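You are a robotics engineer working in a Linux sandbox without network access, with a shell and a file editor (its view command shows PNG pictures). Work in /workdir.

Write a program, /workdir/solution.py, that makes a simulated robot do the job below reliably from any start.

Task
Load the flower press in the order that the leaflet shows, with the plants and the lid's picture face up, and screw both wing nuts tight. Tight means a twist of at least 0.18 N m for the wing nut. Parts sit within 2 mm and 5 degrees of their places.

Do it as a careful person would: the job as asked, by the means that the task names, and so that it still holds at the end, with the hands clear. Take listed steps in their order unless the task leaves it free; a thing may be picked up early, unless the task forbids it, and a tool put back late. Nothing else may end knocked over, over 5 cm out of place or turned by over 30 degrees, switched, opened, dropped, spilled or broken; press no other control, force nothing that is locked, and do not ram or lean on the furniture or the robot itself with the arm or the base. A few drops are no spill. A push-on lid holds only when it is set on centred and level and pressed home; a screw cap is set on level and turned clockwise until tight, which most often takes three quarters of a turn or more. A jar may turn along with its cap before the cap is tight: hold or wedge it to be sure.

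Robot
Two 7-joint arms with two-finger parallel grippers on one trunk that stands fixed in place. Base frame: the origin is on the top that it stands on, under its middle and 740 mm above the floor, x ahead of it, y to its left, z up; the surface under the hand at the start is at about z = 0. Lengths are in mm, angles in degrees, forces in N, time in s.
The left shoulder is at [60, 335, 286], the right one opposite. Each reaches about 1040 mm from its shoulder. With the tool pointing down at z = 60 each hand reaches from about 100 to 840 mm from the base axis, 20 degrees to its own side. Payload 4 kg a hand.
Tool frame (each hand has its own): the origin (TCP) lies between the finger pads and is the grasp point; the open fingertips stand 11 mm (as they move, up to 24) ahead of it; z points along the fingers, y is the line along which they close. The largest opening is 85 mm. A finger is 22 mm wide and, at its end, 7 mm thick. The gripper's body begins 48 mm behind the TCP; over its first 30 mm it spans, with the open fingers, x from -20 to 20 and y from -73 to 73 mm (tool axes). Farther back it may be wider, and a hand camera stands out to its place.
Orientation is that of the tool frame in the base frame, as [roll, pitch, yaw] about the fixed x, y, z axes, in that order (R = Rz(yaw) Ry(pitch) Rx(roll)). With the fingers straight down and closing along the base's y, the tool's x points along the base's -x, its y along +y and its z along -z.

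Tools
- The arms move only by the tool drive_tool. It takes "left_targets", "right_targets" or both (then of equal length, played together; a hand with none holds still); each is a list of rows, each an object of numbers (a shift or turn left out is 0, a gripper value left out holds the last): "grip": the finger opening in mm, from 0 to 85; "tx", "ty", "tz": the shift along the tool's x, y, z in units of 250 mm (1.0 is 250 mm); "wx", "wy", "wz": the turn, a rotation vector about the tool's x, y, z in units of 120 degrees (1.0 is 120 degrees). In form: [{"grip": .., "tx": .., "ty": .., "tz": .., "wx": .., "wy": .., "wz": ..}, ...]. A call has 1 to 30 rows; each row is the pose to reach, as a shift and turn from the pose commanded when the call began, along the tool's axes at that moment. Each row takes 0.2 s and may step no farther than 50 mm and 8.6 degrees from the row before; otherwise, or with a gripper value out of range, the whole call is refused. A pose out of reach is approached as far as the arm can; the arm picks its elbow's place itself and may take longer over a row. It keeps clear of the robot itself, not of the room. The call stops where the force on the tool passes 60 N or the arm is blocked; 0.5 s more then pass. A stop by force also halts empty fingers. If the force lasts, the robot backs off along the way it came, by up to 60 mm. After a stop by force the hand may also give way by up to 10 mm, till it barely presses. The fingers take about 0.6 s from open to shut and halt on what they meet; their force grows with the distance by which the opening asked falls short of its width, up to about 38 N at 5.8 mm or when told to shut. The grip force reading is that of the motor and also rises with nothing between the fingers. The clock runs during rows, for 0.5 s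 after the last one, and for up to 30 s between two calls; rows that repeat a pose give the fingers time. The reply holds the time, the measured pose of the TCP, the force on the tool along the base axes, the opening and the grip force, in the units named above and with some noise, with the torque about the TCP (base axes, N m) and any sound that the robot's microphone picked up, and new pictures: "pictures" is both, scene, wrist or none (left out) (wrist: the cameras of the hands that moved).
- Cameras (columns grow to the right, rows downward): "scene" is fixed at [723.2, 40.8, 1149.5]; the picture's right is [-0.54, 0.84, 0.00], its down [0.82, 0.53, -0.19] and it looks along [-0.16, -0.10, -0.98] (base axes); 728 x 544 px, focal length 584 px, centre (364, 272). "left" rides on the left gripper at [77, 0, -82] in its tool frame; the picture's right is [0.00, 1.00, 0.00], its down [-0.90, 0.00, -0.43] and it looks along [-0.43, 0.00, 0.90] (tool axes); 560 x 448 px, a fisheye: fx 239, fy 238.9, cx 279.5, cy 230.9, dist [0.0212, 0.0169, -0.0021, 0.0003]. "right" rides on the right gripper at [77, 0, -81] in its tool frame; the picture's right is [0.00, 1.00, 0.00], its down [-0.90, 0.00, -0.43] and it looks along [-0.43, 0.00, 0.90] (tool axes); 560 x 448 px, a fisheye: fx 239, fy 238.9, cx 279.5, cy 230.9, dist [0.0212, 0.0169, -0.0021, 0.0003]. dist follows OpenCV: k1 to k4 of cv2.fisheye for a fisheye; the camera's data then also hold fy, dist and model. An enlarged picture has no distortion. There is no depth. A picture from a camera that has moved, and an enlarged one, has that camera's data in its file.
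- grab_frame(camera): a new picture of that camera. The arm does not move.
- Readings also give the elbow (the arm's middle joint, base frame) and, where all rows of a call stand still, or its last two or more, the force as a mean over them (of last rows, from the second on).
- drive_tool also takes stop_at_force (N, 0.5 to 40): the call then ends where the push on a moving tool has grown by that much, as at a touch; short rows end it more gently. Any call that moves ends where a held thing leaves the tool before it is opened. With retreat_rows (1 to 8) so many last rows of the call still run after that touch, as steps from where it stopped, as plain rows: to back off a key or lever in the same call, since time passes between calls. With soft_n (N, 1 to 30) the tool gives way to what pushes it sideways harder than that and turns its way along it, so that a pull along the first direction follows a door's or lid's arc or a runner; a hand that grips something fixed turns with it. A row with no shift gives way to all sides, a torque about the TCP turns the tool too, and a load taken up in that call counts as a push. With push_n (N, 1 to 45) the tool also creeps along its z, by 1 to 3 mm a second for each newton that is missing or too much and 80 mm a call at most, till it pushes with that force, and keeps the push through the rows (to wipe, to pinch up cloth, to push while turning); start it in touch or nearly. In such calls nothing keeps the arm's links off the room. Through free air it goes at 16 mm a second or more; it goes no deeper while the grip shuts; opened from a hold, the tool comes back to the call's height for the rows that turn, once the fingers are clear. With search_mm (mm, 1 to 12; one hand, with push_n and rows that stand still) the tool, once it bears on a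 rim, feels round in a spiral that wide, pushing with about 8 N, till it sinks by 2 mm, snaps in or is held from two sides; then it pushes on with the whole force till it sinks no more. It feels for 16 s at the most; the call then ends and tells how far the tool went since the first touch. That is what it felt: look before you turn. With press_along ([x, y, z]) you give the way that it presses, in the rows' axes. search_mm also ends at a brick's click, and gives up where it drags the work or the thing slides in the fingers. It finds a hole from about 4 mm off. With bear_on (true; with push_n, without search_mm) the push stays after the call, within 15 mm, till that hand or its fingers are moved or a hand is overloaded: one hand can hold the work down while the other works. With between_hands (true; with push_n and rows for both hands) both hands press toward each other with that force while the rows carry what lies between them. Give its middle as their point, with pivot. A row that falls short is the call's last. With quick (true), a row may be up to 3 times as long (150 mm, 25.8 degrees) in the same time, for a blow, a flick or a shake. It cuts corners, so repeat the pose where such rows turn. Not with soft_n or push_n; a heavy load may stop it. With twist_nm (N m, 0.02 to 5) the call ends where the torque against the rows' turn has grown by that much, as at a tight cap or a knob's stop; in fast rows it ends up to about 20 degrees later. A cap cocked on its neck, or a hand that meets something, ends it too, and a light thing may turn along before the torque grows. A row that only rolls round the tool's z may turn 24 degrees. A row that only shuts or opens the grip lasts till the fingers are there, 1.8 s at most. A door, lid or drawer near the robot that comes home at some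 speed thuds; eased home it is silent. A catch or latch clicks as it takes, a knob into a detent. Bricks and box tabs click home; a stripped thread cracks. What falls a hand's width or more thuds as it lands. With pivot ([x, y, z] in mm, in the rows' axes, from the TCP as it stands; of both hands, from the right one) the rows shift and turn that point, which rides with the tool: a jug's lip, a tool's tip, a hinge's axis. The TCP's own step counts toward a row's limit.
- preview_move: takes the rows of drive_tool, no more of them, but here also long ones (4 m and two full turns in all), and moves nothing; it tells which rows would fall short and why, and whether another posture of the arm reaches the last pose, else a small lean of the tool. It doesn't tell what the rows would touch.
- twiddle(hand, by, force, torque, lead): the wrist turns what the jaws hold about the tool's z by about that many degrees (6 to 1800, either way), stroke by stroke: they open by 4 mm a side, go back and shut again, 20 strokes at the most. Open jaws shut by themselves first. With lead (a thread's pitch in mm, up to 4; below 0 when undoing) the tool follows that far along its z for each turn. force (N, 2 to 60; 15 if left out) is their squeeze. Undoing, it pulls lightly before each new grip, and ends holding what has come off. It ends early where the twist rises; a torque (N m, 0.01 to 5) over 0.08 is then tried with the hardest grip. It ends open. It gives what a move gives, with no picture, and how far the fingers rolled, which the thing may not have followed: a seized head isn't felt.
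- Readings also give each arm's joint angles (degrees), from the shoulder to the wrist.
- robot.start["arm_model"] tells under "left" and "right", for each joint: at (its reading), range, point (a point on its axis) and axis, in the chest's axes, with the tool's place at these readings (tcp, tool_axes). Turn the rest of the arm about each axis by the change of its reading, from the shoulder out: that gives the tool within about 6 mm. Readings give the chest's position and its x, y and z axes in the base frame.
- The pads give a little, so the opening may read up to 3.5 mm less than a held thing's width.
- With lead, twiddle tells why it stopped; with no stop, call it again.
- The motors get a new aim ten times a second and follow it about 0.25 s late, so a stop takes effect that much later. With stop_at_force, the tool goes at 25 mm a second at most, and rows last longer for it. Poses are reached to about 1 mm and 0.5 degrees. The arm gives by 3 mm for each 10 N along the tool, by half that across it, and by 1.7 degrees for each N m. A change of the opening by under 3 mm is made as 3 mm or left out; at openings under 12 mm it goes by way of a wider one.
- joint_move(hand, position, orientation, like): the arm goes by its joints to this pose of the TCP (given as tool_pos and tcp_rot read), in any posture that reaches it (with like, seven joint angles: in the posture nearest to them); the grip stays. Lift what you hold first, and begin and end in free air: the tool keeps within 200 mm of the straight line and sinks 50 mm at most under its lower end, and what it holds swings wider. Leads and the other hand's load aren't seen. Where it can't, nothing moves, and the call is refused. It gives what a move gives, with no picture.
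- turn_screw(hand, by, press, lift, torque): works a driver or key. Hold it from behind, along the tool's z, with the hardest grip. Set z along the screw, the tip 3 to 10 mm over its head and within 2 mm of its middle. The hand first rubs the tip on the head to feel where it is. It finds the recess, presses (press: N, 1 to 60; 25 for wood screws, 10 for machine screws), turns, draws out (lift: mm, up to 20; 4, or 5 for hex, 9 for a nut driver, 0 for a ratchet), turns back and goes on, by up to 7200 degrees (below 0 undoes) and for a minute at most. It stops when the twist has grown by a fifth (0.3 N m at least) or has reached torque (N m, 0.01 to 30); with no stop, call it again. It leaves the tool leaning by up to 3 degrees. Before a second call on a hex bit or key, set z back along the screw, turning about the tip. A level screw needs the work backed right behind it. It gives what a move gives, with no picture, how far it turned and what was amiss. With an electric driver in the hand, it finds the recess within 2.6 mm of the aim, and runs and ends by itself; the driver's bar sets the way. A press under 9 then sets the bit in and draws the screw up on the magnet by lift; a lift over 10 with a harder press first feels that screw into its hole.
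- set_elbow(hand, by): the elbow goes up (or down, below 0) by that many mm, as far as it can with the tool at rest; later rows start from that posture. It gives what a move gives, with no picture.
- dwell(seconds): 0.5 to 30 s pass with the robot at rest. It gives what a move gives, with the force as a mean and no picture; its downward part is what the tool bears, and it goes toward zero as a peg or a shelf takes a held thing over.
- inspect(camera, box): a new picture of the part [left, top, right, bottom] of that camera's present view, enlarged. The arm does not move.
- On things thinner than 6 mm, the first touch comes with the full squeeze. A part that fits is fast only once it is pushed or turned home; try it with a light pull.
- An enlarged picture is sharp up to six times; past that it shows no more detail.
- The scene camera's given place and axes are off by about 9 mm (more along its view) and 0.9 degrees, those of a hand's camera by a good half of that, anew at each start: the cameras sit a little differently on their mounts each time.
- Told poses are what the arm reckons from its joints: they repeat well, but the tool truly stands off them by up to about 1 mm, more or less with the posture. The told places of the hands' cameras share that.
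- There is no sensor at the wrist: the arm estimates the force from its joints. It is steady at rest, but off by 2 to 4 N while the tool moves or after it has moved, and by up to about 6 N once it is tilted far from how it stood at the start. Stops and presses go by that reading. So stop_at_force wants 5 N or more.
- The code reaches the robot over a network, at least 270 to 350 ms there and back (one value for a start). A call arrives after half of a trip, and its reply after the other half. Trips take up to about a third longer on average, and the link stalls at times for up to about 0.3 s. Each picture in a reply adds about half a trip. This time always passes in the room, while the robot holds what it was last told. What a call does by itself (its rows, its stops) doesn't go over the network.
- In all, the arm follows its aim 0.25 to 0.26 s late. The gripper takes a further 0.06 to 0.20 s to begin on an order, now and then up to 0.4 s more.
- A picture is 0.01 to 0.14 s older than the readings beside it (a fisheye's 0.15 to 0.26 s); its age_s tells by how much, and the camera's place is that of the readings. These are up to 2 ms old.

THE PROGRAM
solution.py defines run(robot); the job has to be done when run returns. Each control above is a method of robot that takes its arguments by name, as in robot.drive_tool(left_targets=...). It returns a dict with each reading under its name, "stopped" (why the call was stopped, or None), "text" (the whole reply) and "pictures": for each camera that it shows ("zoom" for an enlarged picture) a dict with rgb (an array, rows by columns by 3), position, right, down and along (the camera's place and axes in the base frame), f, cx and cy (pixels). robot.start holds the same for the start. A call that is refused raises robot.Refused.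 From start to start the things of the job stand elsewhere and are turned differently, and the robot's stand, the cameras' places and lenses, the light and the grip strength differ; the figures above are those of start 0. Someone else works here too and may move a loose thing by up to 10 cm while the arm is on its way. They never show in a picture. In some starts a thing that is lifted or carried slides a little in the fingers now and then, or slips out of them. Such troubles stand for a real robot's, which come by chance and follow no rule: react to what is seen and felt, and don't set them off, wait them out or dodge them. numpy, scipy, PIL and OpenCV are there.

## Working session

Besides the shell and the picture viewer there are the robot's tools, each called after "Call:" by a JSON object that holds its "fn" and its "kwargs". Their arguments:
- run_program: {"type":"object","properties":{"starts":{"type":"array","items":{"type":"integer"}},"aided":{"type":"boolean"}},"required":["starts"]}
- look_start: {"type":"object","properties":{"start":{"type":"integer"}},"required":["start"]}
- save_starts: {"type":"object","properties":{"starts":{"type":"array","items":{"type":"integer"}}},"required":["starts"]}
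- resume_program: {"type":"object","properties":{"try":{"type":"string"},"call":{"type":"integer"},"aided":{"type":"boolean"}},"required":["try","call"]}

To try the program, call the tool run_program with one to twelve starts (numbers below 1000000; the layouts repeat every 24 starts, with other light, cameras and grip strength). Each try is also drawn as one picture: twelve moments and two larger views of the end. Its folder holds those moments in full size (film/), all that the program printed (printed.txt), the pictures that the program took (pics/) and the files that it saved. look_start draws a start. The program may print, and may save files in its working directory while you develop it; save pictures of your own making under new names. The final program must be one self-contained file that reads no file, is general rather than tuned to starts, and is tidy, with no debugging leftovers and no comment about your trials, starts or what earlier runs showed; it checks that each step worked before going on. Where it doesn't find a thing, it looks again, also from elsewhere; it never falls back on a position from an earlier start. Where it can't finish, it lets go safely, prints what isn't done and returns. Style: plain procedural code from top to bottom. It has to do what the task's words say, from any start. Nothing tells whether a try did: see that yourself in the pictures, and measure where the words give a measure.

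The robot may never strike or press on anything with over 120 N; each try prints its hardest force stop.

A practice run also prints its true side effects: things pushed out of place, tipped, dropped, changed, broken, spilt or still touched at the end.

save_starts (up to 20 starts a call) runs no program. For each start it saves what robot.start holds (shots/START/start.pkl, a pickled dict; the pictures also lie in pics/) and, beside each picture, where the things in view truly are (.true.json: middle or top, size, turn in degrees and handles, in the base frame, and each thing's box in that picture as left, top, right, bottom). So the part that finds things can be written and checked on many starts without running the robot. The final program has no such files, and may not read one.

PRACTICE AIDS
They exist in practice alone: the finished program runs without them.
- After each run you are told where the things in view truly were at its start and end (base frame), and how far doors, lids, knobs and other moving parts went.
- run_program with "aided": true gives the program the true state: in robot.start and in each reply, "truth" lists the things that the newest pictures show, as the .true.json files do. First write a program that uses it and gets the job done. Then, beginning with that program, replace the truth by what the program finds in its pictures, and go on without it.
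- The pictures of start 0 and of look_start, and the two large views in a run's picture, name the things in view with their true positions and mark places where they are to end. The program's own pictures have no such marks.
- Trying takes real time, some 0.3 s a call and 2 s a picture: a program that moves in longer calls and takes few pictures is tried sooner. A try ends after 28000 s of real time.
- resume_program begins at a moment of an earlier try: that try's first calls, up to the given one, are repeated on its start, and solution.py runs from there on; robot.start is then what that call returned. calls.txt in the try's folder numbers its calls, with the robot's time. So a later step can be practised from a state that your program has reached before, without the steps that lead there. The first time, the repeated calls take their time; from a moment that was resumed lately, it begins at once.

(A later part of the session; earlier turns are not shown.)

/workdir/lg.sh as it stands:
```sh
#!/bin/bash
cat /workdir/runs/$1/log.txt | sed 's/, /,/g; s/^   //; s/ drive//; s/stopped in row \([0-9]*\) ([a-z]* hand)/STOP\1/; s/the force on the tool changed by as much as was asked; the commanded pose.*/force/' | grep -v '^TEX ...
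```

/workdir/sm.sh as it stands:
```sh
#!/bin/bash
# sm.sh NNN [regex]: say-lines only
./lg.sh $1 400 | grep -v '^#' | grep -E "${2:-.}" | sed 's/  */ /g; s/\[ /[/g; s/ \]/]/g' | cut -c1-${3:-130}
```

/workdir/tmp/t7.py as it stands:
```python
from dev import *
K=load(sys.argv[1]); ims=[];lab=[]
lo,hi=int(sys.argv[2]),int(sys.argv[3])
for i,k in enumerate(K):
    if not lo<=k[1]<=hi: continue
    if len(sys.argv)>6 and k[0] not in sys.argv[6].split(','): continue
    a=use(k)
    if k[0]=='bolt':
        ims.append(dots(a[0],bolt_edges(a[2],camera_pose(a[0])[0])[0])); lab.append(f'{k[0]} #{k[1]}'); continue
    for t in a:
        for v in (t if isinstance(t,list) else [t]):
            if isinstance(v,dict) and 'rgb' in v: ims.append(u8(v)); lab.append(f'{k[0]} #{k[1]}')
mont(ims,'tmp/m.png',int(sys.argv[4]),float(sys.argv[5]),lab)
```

```bash
cd /workdir; cat parts/78_nut.py parts/80_screw.py parts/90_run.py
```

```text
# ---------------------------------------------------------------- standing a nut up

def wing_grasp(hand, pose, ground):
    """The best way to take a lying nut by its wing tips, the camera on the wings' side, and its width; or None."""
    rims = np.array([[[side * x, y, z] for x, z in np.linspace(WING[2], WING[3], 5) for y in (-WING_Y, WING_Y)]
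                     for side in (1, -1)])
    contact, along, across = place(pose, WING[3][1] * Z), pose[1][:, 2], pose[1][:, 0]
    options = []
    for share, pitch, offset in product((0, 0.5, 1), (0, 8, 16, 24), range(-4, 15, 2)):
        closing = unit(across * [1, 1, share])
        under = unit(closing * closing[2] - Z)
        ahead = np.cross(closing, under) * np.sign(np.cross(closing, under) @ along)
        axes = np.column_stack([ahead, np.cross(under, ahead), under]) @ turn(-pitch * Y)
        grasp, _ = deepest(contact - offset * axes[:, 0], axes, WING_SPAN, ground, 7)
        x, _, z = np.moveaxis(local(grasp, place(pose, rims)), -1, 0)
        cover = np.minimum(11 - np.abs(x), tip_reach(WING_SPAN) - z)
        hold = np.minimum(cover, 4 - 0.35 * (WING[3][1] - rims[..., 2])).max(axis=1).min()
        swing = np.degrees(np.arccos(-axes[:, 2] @ along))
        below = -local(pose, place(grasp, fingertip_corners(WING_SPAN)))[:, 2].min()
        skew = np.degrees(np.arccos(min(closing @ across, 1)))
        cost = -hold + 0.05 * max(swing - 75, 0) + 0.1 * max(swing - 92, 0) + 0.3 * max(below + 1.5, 0)
        if hold > 1.6 and swing < 118 and skew < 25 and wrist_span(hand, grasp) > 260:
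            options.append((cost + 0.03 * skew + 0.02 * abs(offset), grasp, WING_SPAN - 0.5))
    return best_option(options)


def pinch_grasp(hand, pose, ground):
    """The best way to take a nut from above however it lies, and its width between the fingers."""
    cloud, centre = place(pose, state["models"]["nut"]["points"]), place(pose, 6 * Z)
    options = []
    for yaw, pitch, offset in product(range(-110, 170, 10), (0, -14, 14, -28, 28), (0, -6, 6)):
        axes = facing(hand, yaw) @ turn(pitch * Y)
        x, y, _ = local((centre, axes), cloud).T
        y = y[np.abs(x + offset) < 12.5]
        width, square = np.ptp(y), np.abs(axes[:, 1] @ pose[1]).max()
        grasp, depth = deepest(centre + axes @ [-offset, y.min() + width / 2, 0], axes, width, ground, 7)
        cost = -min(depth, 5) + 15 * (1 - square) + width / 10 + abs(pitch) / 14 + abs(offset) / 6 + abs(yaw - 45) / 200
        if wrist_span(hand, grasp) > 260:
            options.append((cost, grasp, width))
    return best_option(options)


def set_on_lid(hand, held, axes, spot):
    """Set a held nut down at a spot on the lid with the tool turned so. Gives where its middle is, or None."""
    width = state["width"][hand]
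    solid = np.vstack([place(held, state["models"]["nut"]["points"]), fingertip_corners(width)]) @ axes.T
    goal = (at_height(spot - axes @ place(held, 4 * Z), LID_TOP - solid[:, 2].min()), axes)
    say("stand", lean(axes @ held[1][:, 2]), goal[0], (axes @ held[0])[2] - solid[:, 2].min())
    if not move(hand, (at_height(goal[0], 108), axes), raised(goal, 6), step=12) or not gripping(hand):
        return None
    move(hand, raised(goal, -2.5), step=1.5, stop_at_force=5)
    ease(hand)
    centre = middle_of("nut", compose(state["pose"][hand], held))
    say("stood", state["pose"][hand][0] - goal[0])
    set_grip(hand, width + 12)
    high = raised(state["aim"][hand], 50)
    move(hand, raised(state["aim"][hand], 10), high, (high[0], facing(hand, 90)), step=15)
    return centre


def bring_nut(hand, held, by_wings):
    """Put a held nut on the lid beside its bolt, stood up if it is held by its wing tips. Gives its place, or None."""
    carry_in(hand)
    if not gripping(hand) or not sight_bolt(hand, 108):
        return None
    axes, inward = facing(hand, 90), -end_for(hand) * state["press"][1][:, 0]
    if not by_wings:
        return set_on_lid(hand, held, axes, bolt_tip(end_for(hand)) + 42 * inward)
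    raise_elbow(hand, 20)
    held, inward = held_part(hand, "nut", held), -SIDE[hand] * Y
    if held is None:
        return None
    axis = axes @ held[1][:, 2]
    axes = turn(unit(np.cross(axis, Z)) * lean(axis)) @ axes
    axes = turn((heading(inward) - heading(axes[:, 2])) * Z) @ axes
    axes = turn(np.cross(Z, inward) * max(lean(-axes[:, 2]) - 86, 0)) @ axes
    return set_on_lid(hand, held, axes, bolt_tip(end_for(hand)) + 33 * inward)


def on_bolt(hand, pose):
    """Whether a nut sits on the bolt on the hand's side."""
    return lean(pose[1][:, 2]) < 12 and pose[0][2] > NUT_SEAT - 1.3 and flat_gap(pose[0], bolt_tip(end_for(hand))) < 12


def upright_nut(hand, near):
    """Get a nut to stand upright on the lid beside the hand's bolt, unless it is on it. Gives its pose, or None."""
    found, misses = None, 0
    for _ in range(14):
        found = found or find_part(hand, "nut", near)
        if found is None:
            return None
        pose, views = found
        beside = over_lid(pose[0], -3) and 26 < flat_gap(pose[0], bolt_tip(end_for(hand))) < 54
        if on_bolt(hand, pose) or (beside and lean(pose[1][:, 2]) < 12):
            return pose
        ground = ground_round("nut", pose, views)
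        wings = wing_grasp(hand, pose, ground) if misses % 3 < 2 and lean(pose[1][:, 2]) > 55 else None
        plan = wings or pinch_grasp(hand, pose, ground)
        if plan is None:
            return None
        keep("ground", ground, pose, plan)
        say("wings" if wings else "pinch", plan[1:], lean(-plan[0][1][:, 2]), yaw_of(hand, plan[0][1]), local(plan[0], place(pose, WING[3][1] * Z)))
        held = take_part(hand, "nut", pose, *plan, touch=True, give=3.2 if wings else plan[1] - 6)
        misses = misses + 1 if held is None else 0
        centre = middle_of("nut", pose) if held is None else bring_nut(hand, held, wings is not None)
        put_back(hand)
        near = state["pose"][hand][0] if centre is None else centre
        found = None if centre is None else measure_part(hand, "nut", centre)
    return None

# ---------------------------------------------------------------- screwing a nut on

def hold_press(hand):
    """Take the lid across its width at the hand's own end, leaning away from the other end."""
    park(OTHER[hand])
    for attempt in range(4):
        press, end, axes = state["press"], end_for(hand), leaning(hand, 0)
        travel(hand, (at_height(place(press, end * 70 * X), 125), axes), 110, grip=72)
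        view = look(hand)
        seen = press_in(view, press[0], 120)
        keep("holdview", view)
        if seen is None or flat_gap(seen[0], press[0]) > 22:
            search_press(hand, axes, attempt)
            continue
        # This view shows the long sides well and the ends badly, so the place along the press is kept.
        press = state["press"] = (place(seen, local(seen, press[0]) * X), seen[1])
        axes = leaning(hand, 38)
        grasp = backed_off((at_height(place(press, end * 72 * X), LID_TOP - 9), axes), tip_reach(PLATE[1]))
        move(hand, (at_height(grasp[0], 125), axes), raised(grasp, 25), step=20)
        if move(hand, grasp, step=5, stop_at_force=8):
            set_grip(hand, 0)
            if holds(hand, PLATE[1], 2.5):
                state["holding"].append(hand)
                return True
        let_go(hand, 72, 70)
    return False


def start_nut(hand, pose):
    """Take a standing nut by its hub, set it on its bolt and give it a first turn under a light push."""
    if not sight_bolt(hand, 105):
        return False
    yaw = wrap(yaw_of(hand, down(heading(pose[1][:, 0]))) + 40, 180) - 40
    grasp = (pose[0] + (2.2 + tip_reach(2 * HUB_R)) * Z, facing(hand, yaw))
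    held = take_part(hand, "nut", pose, grasp, 2 * HUB_R, False)
    if held is None or not travel(hand, (at_height(bolt_tip(end_for(hand)), 105), grasp[1]), step=15):
        return False
    held = line_up(hand, "nut", held, 5 - 135 * SIDE[hand])
    if held is None:
        return False
    move(hand, raised(state["aim"][hand], -8), step=1, stop_at_force=5)
    say("touch", place(state["pose"][hand], held[0]) - state["tip"])
    tip, (position, axes) = state["tip"], state["aim"][hand]
    spins = [turn(-angle * Z) for angle in np.arange(7.5, 271, 7.5)]
    move(hand, *[(tip + spin @ (position - tip), spin @ axes) for spin in spins], push_n=5, twist_nm=STOP_TWIST)
    say("started", place(state["pose"][hand], held[0]) - state["tip"])
    set_grip(hand, WINGS_CLEAR)
    state["aim"][hand] = state["pose"][hand]
    return True


def stroke_axes(hand, angle):
    """The tool's axes when it has come that far in a clockwise stroke of half a turn."""
    return facing(hand, 28 + SIDE[hand] * (angle - 90))


def stroke_angle(hand, axes):
    """Where in a stroke the fingers lie flat against wings that run along the x of these axes."""
    return wrap(heading(stroke_axes(hand, 70)[:, 0]) - heading(axes[:, 0]), 180) + 70


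def roll_rows(angle, step=12.5):
    return [{"wz": float(part / 120)} for part in np.linspace(0, angle, int(abs(angle) / step) + 2)[1:]]


def play(hand, rows, **options):
    """Run rows that only roll and shift along the tool's z. Tells whether they ran to their end."""
    stopped = note(state["robot"].drive_tool(**{hand + "_targets": rows}, **options))["stopped"]
    goal = compose(state["aim"][hand], (250 * rows[-1].get("tz", 0) * Z, turn(120 * rows[-1].get("wz", 0) * Z)))
    state["aim"][hand] = state["pose"][hand] if stopped else goal
    return not stopped


def nut_on_bolt(hand):
    """See the nut on the hand's bolt from two sides. Gives its pose, or None."""
    tip = bolt_tip(end_for(hand))
    travel(hand, (at_height(tip, 107), stroke_axes(hand, 180)), 107, grip=WINGS_CLEAR)
    views = [zoom(hand, tip + 4 * Z, 30)]
    play(hand, roll_rows(-180))
    views.append(zoom(hand, tip + 4 * Z, 30))
    pose, match = part_in("nut", views, tip + 4 * Z, 8, np.arange(-4.5, 4.6, 1.5), upright=True)
    keep("on", views, pose, "nut")
    say("on bolt", pose[0] - tip, heading(pose[1][:, 0]), lean(pose[1][:, 2]), match)
    return pose if match > 0.4 and pose[0][2] < BOLT_TOP else None


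def lasting_twist(hand):
    """Turn a little farther and let go. Gives the twist that the nut held against the resting hand, in N m."""
    rows = roll_rows(6, 2.5)
    play(hand, rows + rows[-1:] * 2)
    loaded = state["moment"][hand][2]
    set_grip(hand, WINGS_CLEAR)
    return loaded - state["moment"][hand][2]


def run_down(hand, pose):
    """Turn a nut by its wings, stroke by stroke, till it stops the hand. Gives the twist that it holds."""
    angle, height = stroke_angle(hand, pose[1]), pose[0][2]
    play(hand, roll_rows(angle))
    settle(hand, (at_height(pose[0], height + 12 + tip_reach(0)), stroke_axes(hand, angle)), 0.7, 2)
    for _ in range(17):
        play(hand, [{"grip": 0.0}, {"tz": 1.5 / 250}])
        if state["width"][hand] < 1.5:
            break
        if play(hand, roll_rows(180 - angle, 12.5 if height > NUT_SEAT + 2.5 else 7.5), twist_nm=STOP_TWIST):
            sink, back, angle = min(PITCH * (180 - angle) / 360, max(height - NUT_SEAT, 0)), -180, 0
            height -= sink
        else:
            torque = lasting_twist(hand)
            say("stopped", height, torque, state["width"][hand])
            if torque > TIGHT:
                return torque
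            angle, sink = stroke_angle(hand, state["pose"][hand][1]), 0
            back = wrap(heading(state["aim"][hand][1][:, 0]) - heading(stroke_axes(hand, angle)[:, 0]) + 90) - 90
        rows = [{"grip": WINGS_CLEAR}] + roll_rows(back)
        play(hand, rows + [dict(rows[-1], tz=(sink - 1.5) / 250)])
    set_grip(hand, WINGS_CLEAR)
    return 0.0


def tighten(hand):
    """Run the nut down its bolt till it is tight, and see that it sits on the washer."""
    torque = 0.0
    for _ in range(4):
        pose = nut_on_bolt(hand)
        if pose is None:
            return False
        if torque > TIGHT and pose[0][2] < NUT_SEAT + 2.3:
            return True
        torque = run_down(hand, pose)
    return False


def add_nut(hand):
    """Screw a nut tight on the bolt on a hand's side, trying again after a miss or a slip."""
    near = None
    for _ in range(7):
        pose = upright_nut(hand, near)
        if pose is None:
            return False
        tight = hold_press(OTHER[hand]) and (on_bolt(hand, pose) or start_nut(hand, pose)) and tighten(hand)
        put_back(hand)
        release_press()
        if tight:
            return True
        near = pose[0]
    return False


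def check_nut(hand):
    """Try a nut again that was tightened before the other one."""
    tight = hold_press(OTHER[hand]) and tighten(hand)
    release_press()
    return tight


# ---------------------------------------------------------------- the job

def begin(robot):
    state.clear()
    state.update(robot=robot, pose={}, width={}, squeeze={}, moment={}, joints={}, lens={}, seat={})
    state.update(mount={hand: np.zeros(6) for hand in HANDS}, models={kind: part_model(kind) for kind in MIDDLE})
    state.update(plates=[], stack=[], fitted={kind: [] for kind in MIDDLE}, missed=[], busy="right", holding=[])
    state.update(shifted=np.zeros(3), refusals={hand: 0 for hand in HANDS})
    note(robot.start)
    state["aim"] = dict(state["pose"])
    for hand in HANDS:
        state["lens"][hand] = make_view(robot.start["pictures"][hand], hand)
        state["seat"][hand] = compose(invert(state["pose"][hand]), state["lens"][hand]["told"])


def do_job(todo):
    """Go through the leaflet's steps till one fails, and strike those that are done off the list."""
    if not all(calibrate(hand) for hand in HANDS):
        return
    for kind in ORDER:
        if not add_plate(kind):
            return
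        state["stack"].append(kind)
        todo.pop(0)
    for kind, add in (("washer", add_washer), ("nut", add_nut)):
        for hand in HANDS:
            if not add(hand):
                return
            state["fitted"][kind].append(end_for(hand))
            say("DONE", kind, hand)
            todo.pop(0)
    if check_nut(HANDS[0]):
        todo.pop(0)


def clear_hands():
    """Set down what is still held and take both hands away."""
    release_press()
    for hand in HANDS:
        put_back(hand)
        park(hand)


def run(robot):
    todo = ORDER + [f"{hand} {kind}" for kind in MIDDLE for hand in HANDS] + ["last check of the left nut"]
    begin(robot)
    try:
        do_job(todo)
    except (robot.Refused, ValueError) as error:
        say(traceback.format_exc())
        print("Stopped:", error)
    clear_hands()
    say("END", todo)
    print("Not done: " + ", ".join(todo) + "." if todo else "The press is loaded and both wing nuts are tight.")
```

```bash
cd /workdir; ./sm.sh 032_start101 "DONE|on bolt|stopped|press\?|touch|started|END|part nut|inhand nut|stood" 120 | tail -70
```

```text
[675 1288s] part nut [554.15 -596.03 -33.28] 82.94 82.94 0.45
[690 1321s] part nut [554.15 -593.86 -33.48] 85.85 85.82 0.45
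[705 1354s] part nut [553.35 -595.78 -39.51] 89.95 89.08 0.44
[720 1388s] part nut [553.2 -595.64 -42.01] 91.34 88.07 0.44
[735 1421s] part nut [553.11 -594.89 -43.82] 93.57 86.43 0.44
[753 1464s] part nut [555.76 -600.59 -42.69] 92.13 86.98 0.12
[761 1485s] part nut [539.2 -608.54 -55.1] 87.91 87.5 0.15
[773 1518s] part nut [567.78 -425.02 13.81] 97.79 43.09 0.5
[792 1554s] part nut [565.32 -429.57 12.42] 84.02 64.37 0.2
[804 1582s] part nut [590.03 -440.89 5.96] 113.74 0.25 0.67
[819 1614s] inhand nut [-7.2 0.79 19.94] [0.74 0.75 0.09] [0.27 0.17 1.49] 0.55
[822 1621s] stood [-0.65 -0.05 0.27]
[835 1643s] part nut [411.44 -47.34 57.67] 0.54 0.27 0.58
[838 1660s] press? [457.62 -11.69 49.42] 0.91 0.18
[838 1660s] press? [481.79 26.45 49.78] 0.45 0.76
[854 1685s] inhand nut [-2.69 1.29 29.74] [-2.62 1.21 2.74] [-5.07 6.99 1.4] 0.39
[858 1692s] touch [-3.36 -0.65 9.58]
[860 1699s] started [3.31 -1.12 -4.91]
[867 1711s] on bolt [4.11 -1.45 -6.52] 70.93 8.28 0.23
[881 1730s] part nut [400.08 -156.42 5.97] 88.57 15.31 0.63
[896 1758s] part nut [400.15 -156.74 5.89] 88.62 15.28 0.61
[911 1785s] part nut [399.76 -156.81 5.6] 88.66 15.14 0.61
[926 1813s] part nut [400.57 -155.53 8.06] 88.74 15.0 0.6
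[945 1854s] part nut [408.73 -156.59 7.07] 95.79 -22.49 0.76
[960 1880s] part nut [408.22 -156.64 5.68] 93.89 -19.97 0.8
[975 1906s] part nut [408.32 -156.54 5.92] 92.61 -17.39 0.82
[989 1943s] inhand nut [-6.48 0.91 17.38] [-0.33 0.87 1.35] [0.95 -0.34 2.16] 0.51
[992 1953s] stood [-0.01 -0.28 0.02]
[1005 1974s] part nut [411.83 -47.93 59.07] 0.96 0.91 0.59
[1008 1989s] press? [456.54 -9.94 49.42] 0.93 0.17
[1008 1989s] press? [479.44 26.62 50.74] 0.44 0.75
[1024 2015s] inhand nut [-0.34 0.9 26.96] [0.01 0.81 0.03] [-0.25 0.25 -0.05] 0.49
[1028 2022s] touch [-0.36 0.36 12.45]
[1030 2028s] started [-0.21 -0.05 0.35]
[1037 2040s] on bolt [1.79 -0.57 -0.3] 20.77 0.17 0.61
[1045 2054s] on bolt [0.82 0.13 -0.42] 18.86 0.18 0.6
[1053 2067s] on bolt [-0.04 -0.27 -0.78] 16.2 0.1 0.59
[1061 2081s] on bolt [-1.18 0.69 -1.43] 14.51 0.09 0.6
[1106 2240s] stopped 52.36 0.01 45.2
[1111 2248s] stopped 52.36 1.48 45.5
[1130 2282s] part nut [410.04 -79.63 61.76] 2.69 2.69 0.55
[1133 2298s] press? [454.83 -9.51 49.41] 0.96 0.14
[1133 2298s] press? [481.91 31.61 51.21] 0.4 0.79
[1140 2312s] on bolt [1.31 -0.21 -6.4] 48.79 0.36 0.59
[1148 2326s] on bolt [0.84 -0.34 -7.06] 48.9 0.22 0.55
[1156 2340s] on bolt [0.91 -0.63 -6.73] 49.01 0.32 0.57
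[1164 2354s] on bolt [0.51 -0.32 -7.66] 48.95 0.2 0.57
[1170 2367s] stopped 52.34 0.3 44.7
[1175 2375s] stopped 52.34 1.35 44.7
[1193 2410s] part nut [405.21 -76.81 61.17] 0.28 0.25 0.55
[1196 2428s] press? [452.54 -8.39 49.23] 0.96 0.15
[1203 2442s] on bolt [0.37 -0.83 -7.17] 47.13 0.18 0.57
[1211 2455s] on bolt [-0.59 -1.27 -7.71] 47.01 0.15 0.56
[1219 2469s] on bolt [0.68 -0.38 -6.48] 47.14 0.41 0.57
[1225 2481s] stopped 53.52 0.07 45.5
[1230 2490s] stopped 53.52 1.4 45.2
[1234 2496s] on bolt [-2.45 0.97 -7.19] 45.48 0.36 0.58
[1236 2502s] DONE nut right
[1240 2511s] press? [451.79 -6.03 50.] 0.0 1.22
[1240 2511s] press? [518.38 75.46 49.82] 0.32 1.02
[1242 2515s] press? [454.82 -5.43 49.8] 0.12 0.98
[1242 2515s] press? [505.05 69.39 49.96] 0.24 0.99
[1242 2515s] press? [480.46 30.32 49.89] 0.43 0.68
[1244 2517s] press? [452.24 -8.52 50.] 0.0 1.11
[1244 2517s] press? [505.26 68.88 50.21] 0.26 0.98
[1244 2517s] press? [474.73 30.72 50.19] 0.49 0.63
[1250 2524s] press? [451.15 -7.25 54.87] 0.86 0.22
[1252 2526s] press? [451.09 -7.22 54.75] 0.85 0.23
[1254 2528s] press? [451.05 -7.03 54.88] 0.9 0.19
[1260 2537s] END ['last check of the left nut']
```

```bash
cd /workdir; ./sm.sh 032_start101 "DONE|on bolt|stopped|touch|started|END|part nut|inhand nut|stood|wings|pinch" 120 | head -40; ./lg.sh 032_start101 150 | awk '/^#1031 /{s=1} /^#1066 /{s=0} s' | cut -c1-140
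```

```text
[345 497s] DONE washer left
[387 559s] DONE washer right
[399 580s] part nut [495.93 417.49 14.72] 90.32 14.55 0.66
[399 580s] wings (33.3,) 0.0 -3.13 [0. 0. 18.4]
[410 610s] inhand nut [-15.31 -0.02 16.72] [0.66 -0.08 0.17] [0.45 0.59 3.03] 0.7
[413 619s] stood [-0.24 -0.13 0.14]
[423 632s] part nut [500.99 25.61 58.34] 0.01 0.0 0.64
[443 685s] inhand nut [-0.33 0.42 27.6] [-0.19 0.46 0.84] [0.23 2.26 0.48] 0.54
[451 696s] touch [0.39 -0.29 -2.45]
[454 706s] started [0.12 0.53 -3.64]
[459 715s] on bolt [0.71 -0.28 -2.22] 40.09 0.2 0.57
[496 840s] stopped 52.84 0.41 44.7
[501 850s] on bolt [0.36 2.83 -8.22] 44.46 8.07 0.39
[524 907s] part nut [501.69 58.37 61.54] 0.24 0.24 0.63
[534 942s] on bolt [1.81 -0.01 -6.95] 15.69 0.29 0.59
[541 960s] stopped 53.05 0.87 44.7
[545 965s] on bolt [2.56 -0.61 -7.61] 75.19 0.15 0.59
[547 971s] DONE nut left
[571 1025s] part nut [565.85 -429.62 -1.01] 96.8 58.58 0.53
[571 1025s] pinch (np.float64(20.221573159441597),) 0.0 80.0 [1.11 6.62 35.54]
[586 1056s] part nut [565.75 -429.38 -2.98] 95.84 61.28 0.47
[586 1056s] pinch (np.float64(20.559234065693204),) 28.0 90.0 [-0.7 6.2 34.62]
[601 1086s] part nut [565.02 -434.43 -13.03] 96.21 57.65 0.35
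[619 1137s] part nut [665.24 -446.55 0.45] 77.69 59.71 0.38
[627 1163s] part nut [556.15 -578.94 -8.04] 73.39 73.13 0.4
[645 1220s] part nut [557.17 -569.44 2.28] 72.1 71.85 0.41
[645 1220s] pinch (np.float64(13.267305198510028),) 0.0 90.0 [-9.4 -0.67 20.5]
[660 1255s] part nut [555. -588.32 -20.88] 78.63 77.58 0.41
[660 1255s] pinch (np.float64(13.092392537208182),) 0.0 90.0 [-9.7 -0.39 37.59]
[675 1288s] part nut [554.15 -596.03 -33.28] 82.94 82.94 0.45
[675 1288s] pinch (np.float64(12.742391517005789),) 0.0 90.0 [-9.82 0.01 38.33]
[690 1321s] part nut [554.15 -593.86 -33.48] 85.85 85.82 0.45
[690 1321s] pinch (np.float64(19.997865084985843),) 0.0 0.0 [-0.13 6.33 38.66]
[705 1354s] part nut [553.35 -595.78 -39.51] 89.95 89.08 0.44
[705 1354s] pinch (np.float64(14.956676765583454),) 0.0 70.0 [-9.36 3.74 39.51]
[720 1388s] part nut [553.2 -595.64 -42.01] 91.34 88.07 0.44
[720 1388s] pinch (np.float64(15.087299846930982),) 0.0 110.0 [-9.26 -4.04 39.74]
[735 1421s] part nut [553.11 -594.89 -43.82] 93.57 86.43 0.44
[735 1421s] pinch (np.float64(20.486399925539537),) 0.0 -10.0 [1.56 6.51 39.97]
[753 1464s] part nut [555.76 -600.59 -42.69] 92.13 86.98 0.12
#1031 r [412.2,-82.6,85.9] [179.6,-0.3,-168.5] F[0.1,0.5,1.5] M[-0.08,-0.05,0.05] w44.7/0.0 J[70,43,55,108,135,-54,19]  
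#1032 set_e r [412.2,-82.8,86.0] [179.6,-0.4,-168.5] F[0.0,0.3,1.8] M[-0.06,-0.08,0.16] w44.7/0.1 J[50,34,22,108,161,-42,-6] {'hand': 'right
TEXT right hand out of reach,approached as far as the arm can: row 1
#1033 r [412.0,-80.4,107.3] [-179.9,-0.2,-69.6] F[-2.5,0.9,2.2] M[-0.12,-0.38,0.02] w44.7/0.1 J[53,32,25,107,162,-45,92]  
#1034 r [412.0,-80.6,106.9] [-179.9,-0.2,-62.2] F[0.4,-0.1,2.4] M[-0.07,-0.1,0.14] w44.7/0.0 J[53,32,26,107,161,-45,100]  
#1036 r [411.2,-79.3,107.4] [-179.7,0.0,26.4] F[0.0,-1.3,1.4] M[0.3,-0.15,0.04] w44.7/0.0 J[38,31,4,106,176,-43,174]  
TEXT right hand out of reach,approached as far as the arm can: row 8 (row 8: joint 5,7 at its end (1 is at the shoulder); short by 1.0 mm an
[1037 2040s] on bolt [ 1.79 -0.57 -0.3 ] 20.77 0.17 0.61
#1038 r [410.7,-79.6,107.1] [-180.0,0.3,-71.2] F[-2.1,1.1,3.6] M[-0.23,-0.31,0.09] w44.7/0.0 J[59,34,36,107,153,-47,99]  
#1039 r [410.4,-81.2,96.1] [-180.0,0.3,-70.9] F[-2.4,-0.3,1.8] M[0.08,-0.52,0.12] w44.7/0.1 J[59,35,34,108,152,-46,100]  
#1040 r [410.6,-81.2,94.7] [-180.0,0.3,-70.9] F[0.0,-0.5,2.9] M[0.12,-0.09,0.12] w0.0/31.1 J[58,35,34,108,152,-45,100]  
#1041 r [410.8,-81.4,94.7] [-179.9,0.4,-70.9] F[-1.5,0.2,0.8] M[-0.07,-0.42,-0.01] w46.0/0.1 J[58,35,34,108,152,-45,100]  
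#1042 r [412.3,-80.5,106.8] [179.7,-0.1,-62.2] F[1.4,-0.2,0.8] M[0.02,-0.02,0.22] w45.5/0.1 J[58,34,33,106,156,-47,106]  
#1044 r [412.1,-79.5,107.1] [179.7,0.0,26.2] F[-1.3,-1.4,2.0] M[0.12,-0.29,0.09] w45.5/0.1 J[40,31,6,106,176,-43,175]  
TEXT right hand out of reach,approached as far as the arm can: row 8 (row 8: joint 5,7 at its end (1 is at the shoulder); short by 1.0 mm an
[1045 2054s] on bolt [ 0.82  0.13 -0.42] 18.86 0.18 0.6
#1046 r [411.2,-80.3,106.9] [-179.9,0.0,-73.1] F[-0.2,-1.9,1.5] M[0.19,-0.16,0.02] w45.5/0.1 J[60,34,36,107,153,-47,97]  
#1047 r [411.6,-81.4,96.1] [-179.9,0.0,-72.9] F[0.0,0.4,2.0] M[-0.09,-0.14,0.09] w45.5/0.0 J[59,35,36,108,152,-46,98]  
#1048 r [407.0,-82.6,99.8] [179.2,-0.1,-72.8] F[-9.8,-5.5,16.4] M[-0.18,0.14,0.06] w0.0/33.5 J[60,35,36,108,153,-47,98]  
#1049 r [411.3,-81.1,95.2] [179.9,-0.2,-72.7] F[-2.8,-1.4,3.7] M[-0.01,-0.27,-0.05] w45.5/0.1 J[60,36,36,108,152,-46,98]  
#1050 r [411.8,-79.8,106.7] [180.0,-0.2,-61.9] F[1.3,-0.6,1.6] M[-0.02,0.02,0.1] w44.7/0.0 J[59,34,34,107,155,-47,107]  
#1052 r [411.7,-79.7,107.5] [179.6,0.1,26.4] F[0.1,0.6,2.1] M[-0.18,-0.15,0.01] w44.7/0.0 J[40,31,6,106,176,-44,175]  
TEXT right hand out of reach,approached as far as the arm can: row 8 (row 8: joint 5,7 at its end (1 is at the shoulder); short by 1.0 mm an
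[1053 2067s] on bolt [-0.04 -0.27 -0.78] 16.2 0.1 0.59
#1054 r [412.0,-79.8,107.0] [-180.0,0.0,-75.7] F[0.3,0.0,1.0] M[0.04,-0.05,0.13] w44.7/0.2 J[61,35,37,107,152,-48,95]  
#1055 r [411.0,-79.8,95.6] [180.0,0.0,-75.5] F[-1.2,1.3,3.9] M[-0.17,-0.25,0.06] w44.7/0.1 J[60,36,36,108,151,-46,96]  
#1056 r [411.4,-79.3,94.6] [-179.9,0.1,-75.5] F[0.5,-0.5,1.4] M[0.1,-0.11,0.13] w0.0/35.7 J[60,36,36,108,151,-46,96]  STOP2: the held thing 
#1057 r [411.1,-79.2,94.1] [-179.9,0.1,-75.5] F[-1.7,0.1,3.3] M[0.13,-0.33,-0.03] w45.5/0.3 J[60,36,36,108,151,-46,96]  
#1058 r [412.4,-80.3,107.6] [-179.9,0.1,-61.9] F[-0.2,1.5,2.7] M[-0.26,-0.1,-0.03] w45.5/0.0 J[58,34,33,107,155,-47,106]  
#1060 r [411.8,-80.5,107.3] [179.8,0.1,26.4] F[-0.8,-1.0,0.8] M[0.18,-0.25,0.01] w45.5/0.0 J[41,31,8,106,174,-44,176]  
TEXT right hand out of reach,approached as far as the arm can: row 8 (row 8: joint 5,7 at its end (1 is at the shoulder); short by 1.0 mm an
[1061 2081s] on bolt [-1.18  0.69 -1.43] 14.51 0.09 0.6
#1062 r [411.3,-80.2,107.3] [-179.8,0.1,-77.3] F[0.9,1.1,1.3] M[-0.17,0.03,-0.01] w45.5/0.1 J[61,34,37,107,152,-48,94]  
#1063 r [411.8,-78.9,95.2] [-179.8,0.1,-77.2] F[-1.6,-0.9,2.3] M[0.12,-0.34,0.13] w45.5/0.0 J[60,36,36,108,151,-46,95]  
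#1064 r [411.7,-78.9,95.7] [179.9,-0.1,-77.1] F[-0.7,-2.4,7.2] M[0.15,0.11,0.16] w33.3/43.8 J[60,36,36,107,151,-46,94]  
#1065 r [412.1,-78.8,95.5] [180.0,-0.1,-153.7] F[-2.7,-2.6,7.1] M[0.2,-0.17,0.2] w33.3/43.9 J[72,43,57,108,136,-55,32] {'twist_nm': 0.42} 
```

```bash
cd /workdir; python3 tmp/t7.py 032_start101 1030 1260 5 0.55 on,holdview,search
```

```text
(no output)
```

View /workdir/tmp/m.png

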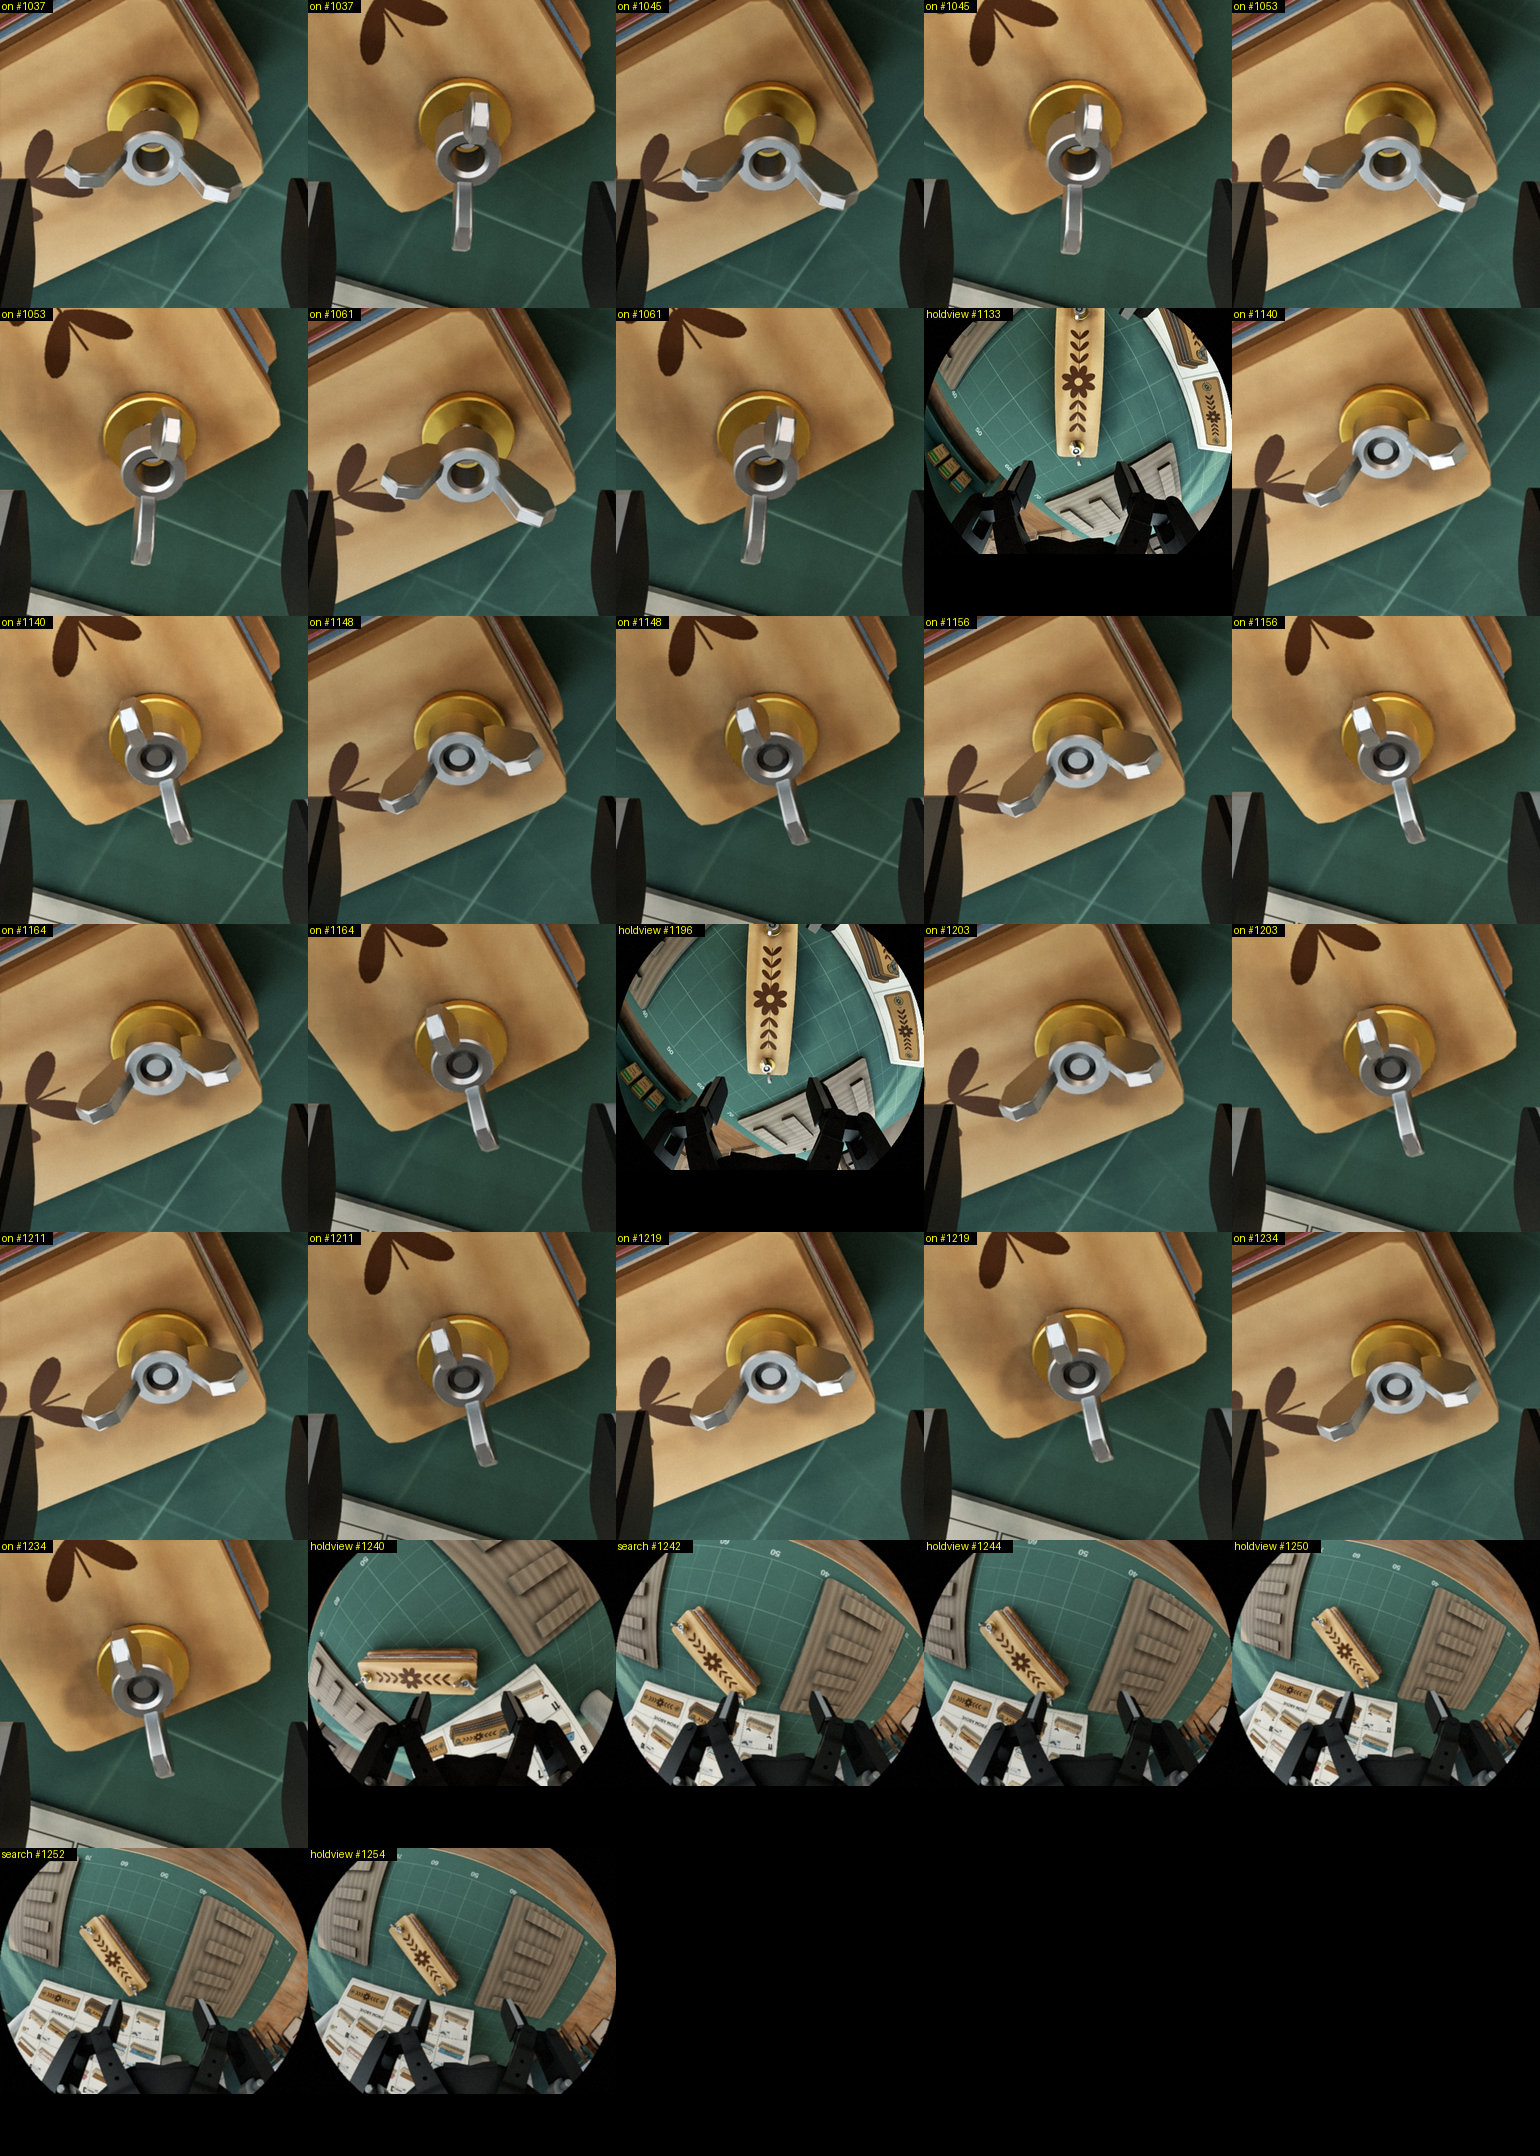

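```bash
cd /workdir; cat parts/30_motion.py; ./lg.sh 032_start101 170 | grep -E '^#[0-9]+ (set_e )?r ' | python3 -c "
import sys,re
prev=None;pl=None
for l in sys.stdin:
    m=re.search(r'J\[([^\]]*)\]',l)
    if not m: continue
    J=list(map(int,m.group(1).split(',')))
    s=J[5]>0
    if prev is not None and s!=prev: print(pl,l)
    prev=s;pl=l
"
```

```text
# ---------------------------------------------------------------- moving

def note(reply):
    """Keep the readings of a reply."""
    for hand in HANDS:
        if hand + "_tool_pos" in reply:
            state["pose"][hand] = (np.array(reply[hand + "_tool_pos"], float), Rotation.from_euler(
                "xyz", reply[hand + "_tcp_rot"], degrees=True).as_matrix())
            state["width"][hand] = reply[hand + "_gripper_width"]
            state["squeeze"][hand] = reply[hand + "_finger_force"]
            state["moment"][hand] = np.array(reply[hand + "_moment"], float)
            state["joints"][hand] = np.array(reply[hand + "_joint angles"], float)
    return reply


def pose_gap(a, b):
    return float(np.linalg.norm(a[0] - b[0])), float(np.linalg.norm(turn_of(a[1].T @ b[1])))


def row_to(start, pose):
    shift, spin = local(start, pose[0]) / 250, turn_of(start[1].T @ pose[1]) / 120
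    return dict(zip(("tx", "ty", "tz", "wx", "wy", "wz"), map(float, (*shift, *spin))))


def between(a, b, step):
    """Evenly spaced poses from a to b, none farther from the last than a row may go."""
    spin = turn_of(a[1].T @ b[1])
    count = int(max(1, np.ceil(np.linalg.norm(b[0] - a[0]) / step), np.ceil(np.linalg.norm(spin) / 8.0)))
    return [(a[0] + (b[0] - a[0]) * k / count, a[1] @ turn(spin * k / count)) for k in range(1, count + 1)]


def move(hand, *poses, grip=None, step=40.0, **options):
    """Drive through the poses in straight lines. Tells whether the last one was reached."""
    path = [state["aim"][hand]]
    for pose in poses:
        if max(pose_gap(path[-1], pose)) > 0.01:
            path += between(path[-1], pose, step)
    path = path[1:] + path[-1:]
    while path:
        start, count = state["aim"][hand], 1
        while count < min(len(path), 30) and pose_gap(start, path[count])[1] < 100:
            count += 1
        part, path = path[:count], path[count:]
        rows = [row_to(start, pose) for pose in part]
        if grip is not None:
            rows = [dict(row, grip=float(grip)) for row in rows]
        reply = note(state["robot"].drive_tool(**{hand + "_targets": rows}, **options))
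        shift, spin = pose_gap(state["pose"][hand], part[-1])
        if reply["stopped"] or shift > 9 or spin > 4:
            state["aim"][hand] = state["pose"][hand]
            return False
        state["aim"][hand] = part[-1]
    return True


def settle(hand, pose, tolerance=0.5, tries=4):
    """Go to a pose and correct what the readings show to be left over."""
    reached = move(hand, pose)
    for _ in range(tries):
        now, aim = state["pose"][hand], state["aim"][hand]
        shift, spin = pose_gap(now, pose)
        if not reached or (shift < tolerance and spin < 0.6 * tolerance):
            break
        better = nudge(aim, 0.7 * np.r_[pose[0] - now[0], turn_of(pose[1] @ now[1].T)])
        reached = move(hand, better)
    return reached


def ease(hand):
    """Stop pressing on what the tool touches, so that the arm doesn't spring when the fingers open."""
    return move(hand, (at_height(state["aim"][hand][0], state["pose"][hand][0][2]), state["aim"][hand][1]))


def set_grip(hand, opening):
    note(state["robot"].drive_tool(**{hand + "_targets": [{"grip": float(opening)}] * 2}))
    return state["width"][hand]


def tip_reach(opening):
    """How far the fingertips stand ahead of the TCP at an opening."""
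    return np.sqrt(57.15 ** 2 - (opening / 2 - 5.5) ** 2) - 32.6


def raised(pose, by):
    return pose[0] + by * Z, pose[1]


def facing(hand, yaw):
    """The tool pointing down; the arms mirror each other, so yaw counts from ahead toward the other arm."""
    return down(-SIDE[hand] * yaw)


def yaw_of(hand, axes):
    """The tool's turn about the vertical, counted so that the wrist never has to wind past its stop."""
    swing = np.cross(axes[:, 2], -Z)
    upright = turn(unit(swing) * lean(-axes[:, 2])) @ axes
    return wrap(-SIDE[hand] * heading(upright[:, 0]) - 2) + 2


def wrist_span(hand, pose):
    """How far the wrist would be from the shoulder."""
    return float(np.linalg.norm(place(pose, -WRIST_BACK * Z) - [60, 335 * SIDE[hand], 286]))


def raise_elbow(hand, slack):
    """The elbow drifts aside as the wrist works; bring it back up, away from the table and the leaflet."""
    if abs(state["joints"][hand][2] + 5) > slack:
        note(state["robot"].set_elbow(hand=hand, by=300))


def travel(hand, pose, height=100.0, **options):
    """Go to a pose by way of a safe height, keeping wide of the leaflet and the shoulder."""
    if not gripping(hand):
        raise_elbow(hand, 48)
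    start = state["aim"][hand]
    first = (at_height(start[0], max(start[0][2], height)), start[1])
    last = (at_height(pose[0], max(pose[0][2], height)), pose[1])
    way = [first]
    if flat_gap(first[0], last[0]) > 150 and first[0][0] < FREE_X:
        way.append((np.array([FREE_X, *first[0][1:]]), first[1]))
    entry = (np.array([FREE_X, *last[0][1:]]), last[1])
    ending = [entry, last] if flat_gap(first[0], last[0]) > 150 and last[0][0] < FREE_X else [last]
    wound = state["joints"][hand][6]
    yaws = wound + wrap(yaw_of(hand, first[1]) - wound), yaw_of(hand, last[1])
    count = int(abs(yaws[1] - yaws[0]) / 120) + 2
    for position, yaw in list(zip(np.linspace(way[-1][0], ending[0][0], count), np.linspace(*yaws, count)))[1:-1]:
        way.append((position, facing(hand, yaw)))
    return move(hand, *way, *ending, pose, **options)


def park(hand):
    pose = (np.array([440, 450 * SIDE[hand], 230.0]), facing(hand, 110))
    if pose_gap(state["aim"][hand], pose)[0] > 5:
        travel(hand, pose, 130)

#425 r [421.1,-71.8,126.5] [-179.8,-0.1,59.4] F[-1.5,0.0,1.1] M[-0.09,-0.38,-0.02] w72.3/0.0 J[50,31,22,103,-15,49,38]  
 #427 r [413.3,-84.7,82.9] [-179.6,-37.9,59.3] F[-0.7,-0.4,3.6] M[-0.19,0.17,0.05] w72.3/0.1 J[-23,51,-59,138,-35,-26,83]  

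#526 r [420.8,-71.6,126.3] [-179.8,0.0,59.2] F[-1.2,-0.3,2.6] M[0.16,-0.21,0.09] w72.3/0.1 J[56,32,30,103,159,-50,-137]  
 #528 r [411.4,-83.6,83.6] [-179.5,-38.0,58.4] F[-1.5,-0.5,3.4] M[-0.03,-0.11,0.03] w72.3/0.0 J[-26,58,-68,138,133,34,-84]  

#550 set_e r [411.8,-83.2,128.5] [-179.6,-37.9,58.1] F[-1.8,-0.3,3.0] M[-0.34,-0.04,-0.11] w72.3/0.1 J[-18,33,-49,137,174,12,-135] {'hand': 'right','by': 300} 
 #551 r [446.5,-147.8,138.8] [173.6,-6.0,154.3] F[-0.2,-1.9,1.7] M[0.32,-0.06,-0.06] w85.3/0.1 J[11,28,-11,105,175,-47,-43]  
```

```bash
cd /workdir; for r in runs/032_* runs/029_*; do n=$(basename $r); echo -n "$n "; ./lg.sh $n 300 | python3 -c "
import sys,re
mn={'l':99,'r':99};m5={'l':0,'r':0};n=0
for l in sys.stdin:
    if 'out of reach' in l and 'row 1' not in l[-8:]: n+=1
    m=re.match(r'#\d+ (?:set_e )?([lr]) .*J\[([^\]]*)\]',l)
    if not m: continue
    J=list(map(int,m.group(2).split(',')))
    mn[m.group(1)]=min(mn[m.group(1)],J[5]); m5[m.group(1)]=max(m5[m.group(1)],abs(J[4]))
print(mn,m5,'oor',n)
"; done
```

```text
032_start100 {'l': 16, 'r': -5} {'l': 58, 'r': 53} oor 0
032_start101 {'l': 10, 'r': -88} {'l': 62, 'r': 176} oor 178
032_start102 {'l': 17, 'r': -20} {'l': 69, 'r': 85} oor 0
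032_start103 {'l': -5, 'r': 14} {'l': 64, 'r': 43} oor 0
032_start104 {'l': -18, 'r': 20} {'l': 55, 'r': 34} oor 0
032_start105 {'l': 17, 'r': 20} {'l': 68, 'r': 44} oor 0
032_start106 {'l': 18, 'r': 6} {'l': 67, 'r': 64} oor 0
032_start107 {'l': 20, 'r': -18} {'l': 59, 'r': 41} oor 0
032_start108 {'l': 17, 'r': 13} {'l': 57, 'r': 62} oor 0
032_start109 {'l': -11, 'r': 22} {'l': 45, 'r': 60} oor 0
032_start110 {'l': 20, 'r': 14} {'l': 29, 'r': 22} oor 0
032_start18 {'l': 0, 'r': 12} {'l': 57, 'r': 52} oor 0
029_start12 {'l': 16, 'r': 13} {'l': 52, 'r': 60} oor 0
029_start13 {'l': -8, 'r': 22} {'l': 50, 'r': 38} oor 0
029_start16 {'l': -4, 'r': 19} {'l': 56, 'r': 67} oor 0
029_start18 {'l': 1, 'r': 10} {'l': 59, 'r': 34} oor 0
029_start22 {'l': 25, 'r': 1} {'l': 60, 'r': 72} oor 0
029_start23 {'l': 4, 'r': 21} {'l': 76, 'r': 43} oor 0
029_start5 {'l': 10, 'r': -30} {'l': 66, 'r': 56} oor 0
029_start6 {'l': 16, 'r': -17} {'l': 70, 'r': 83} oor 0
029_start7 {'l': -5, 'r': 14} {'l': 74, 'r': 37} oor 0
029_start8 {'l': -17, 'r': 21} {'l': 89, 'r': 37} oor 0
```

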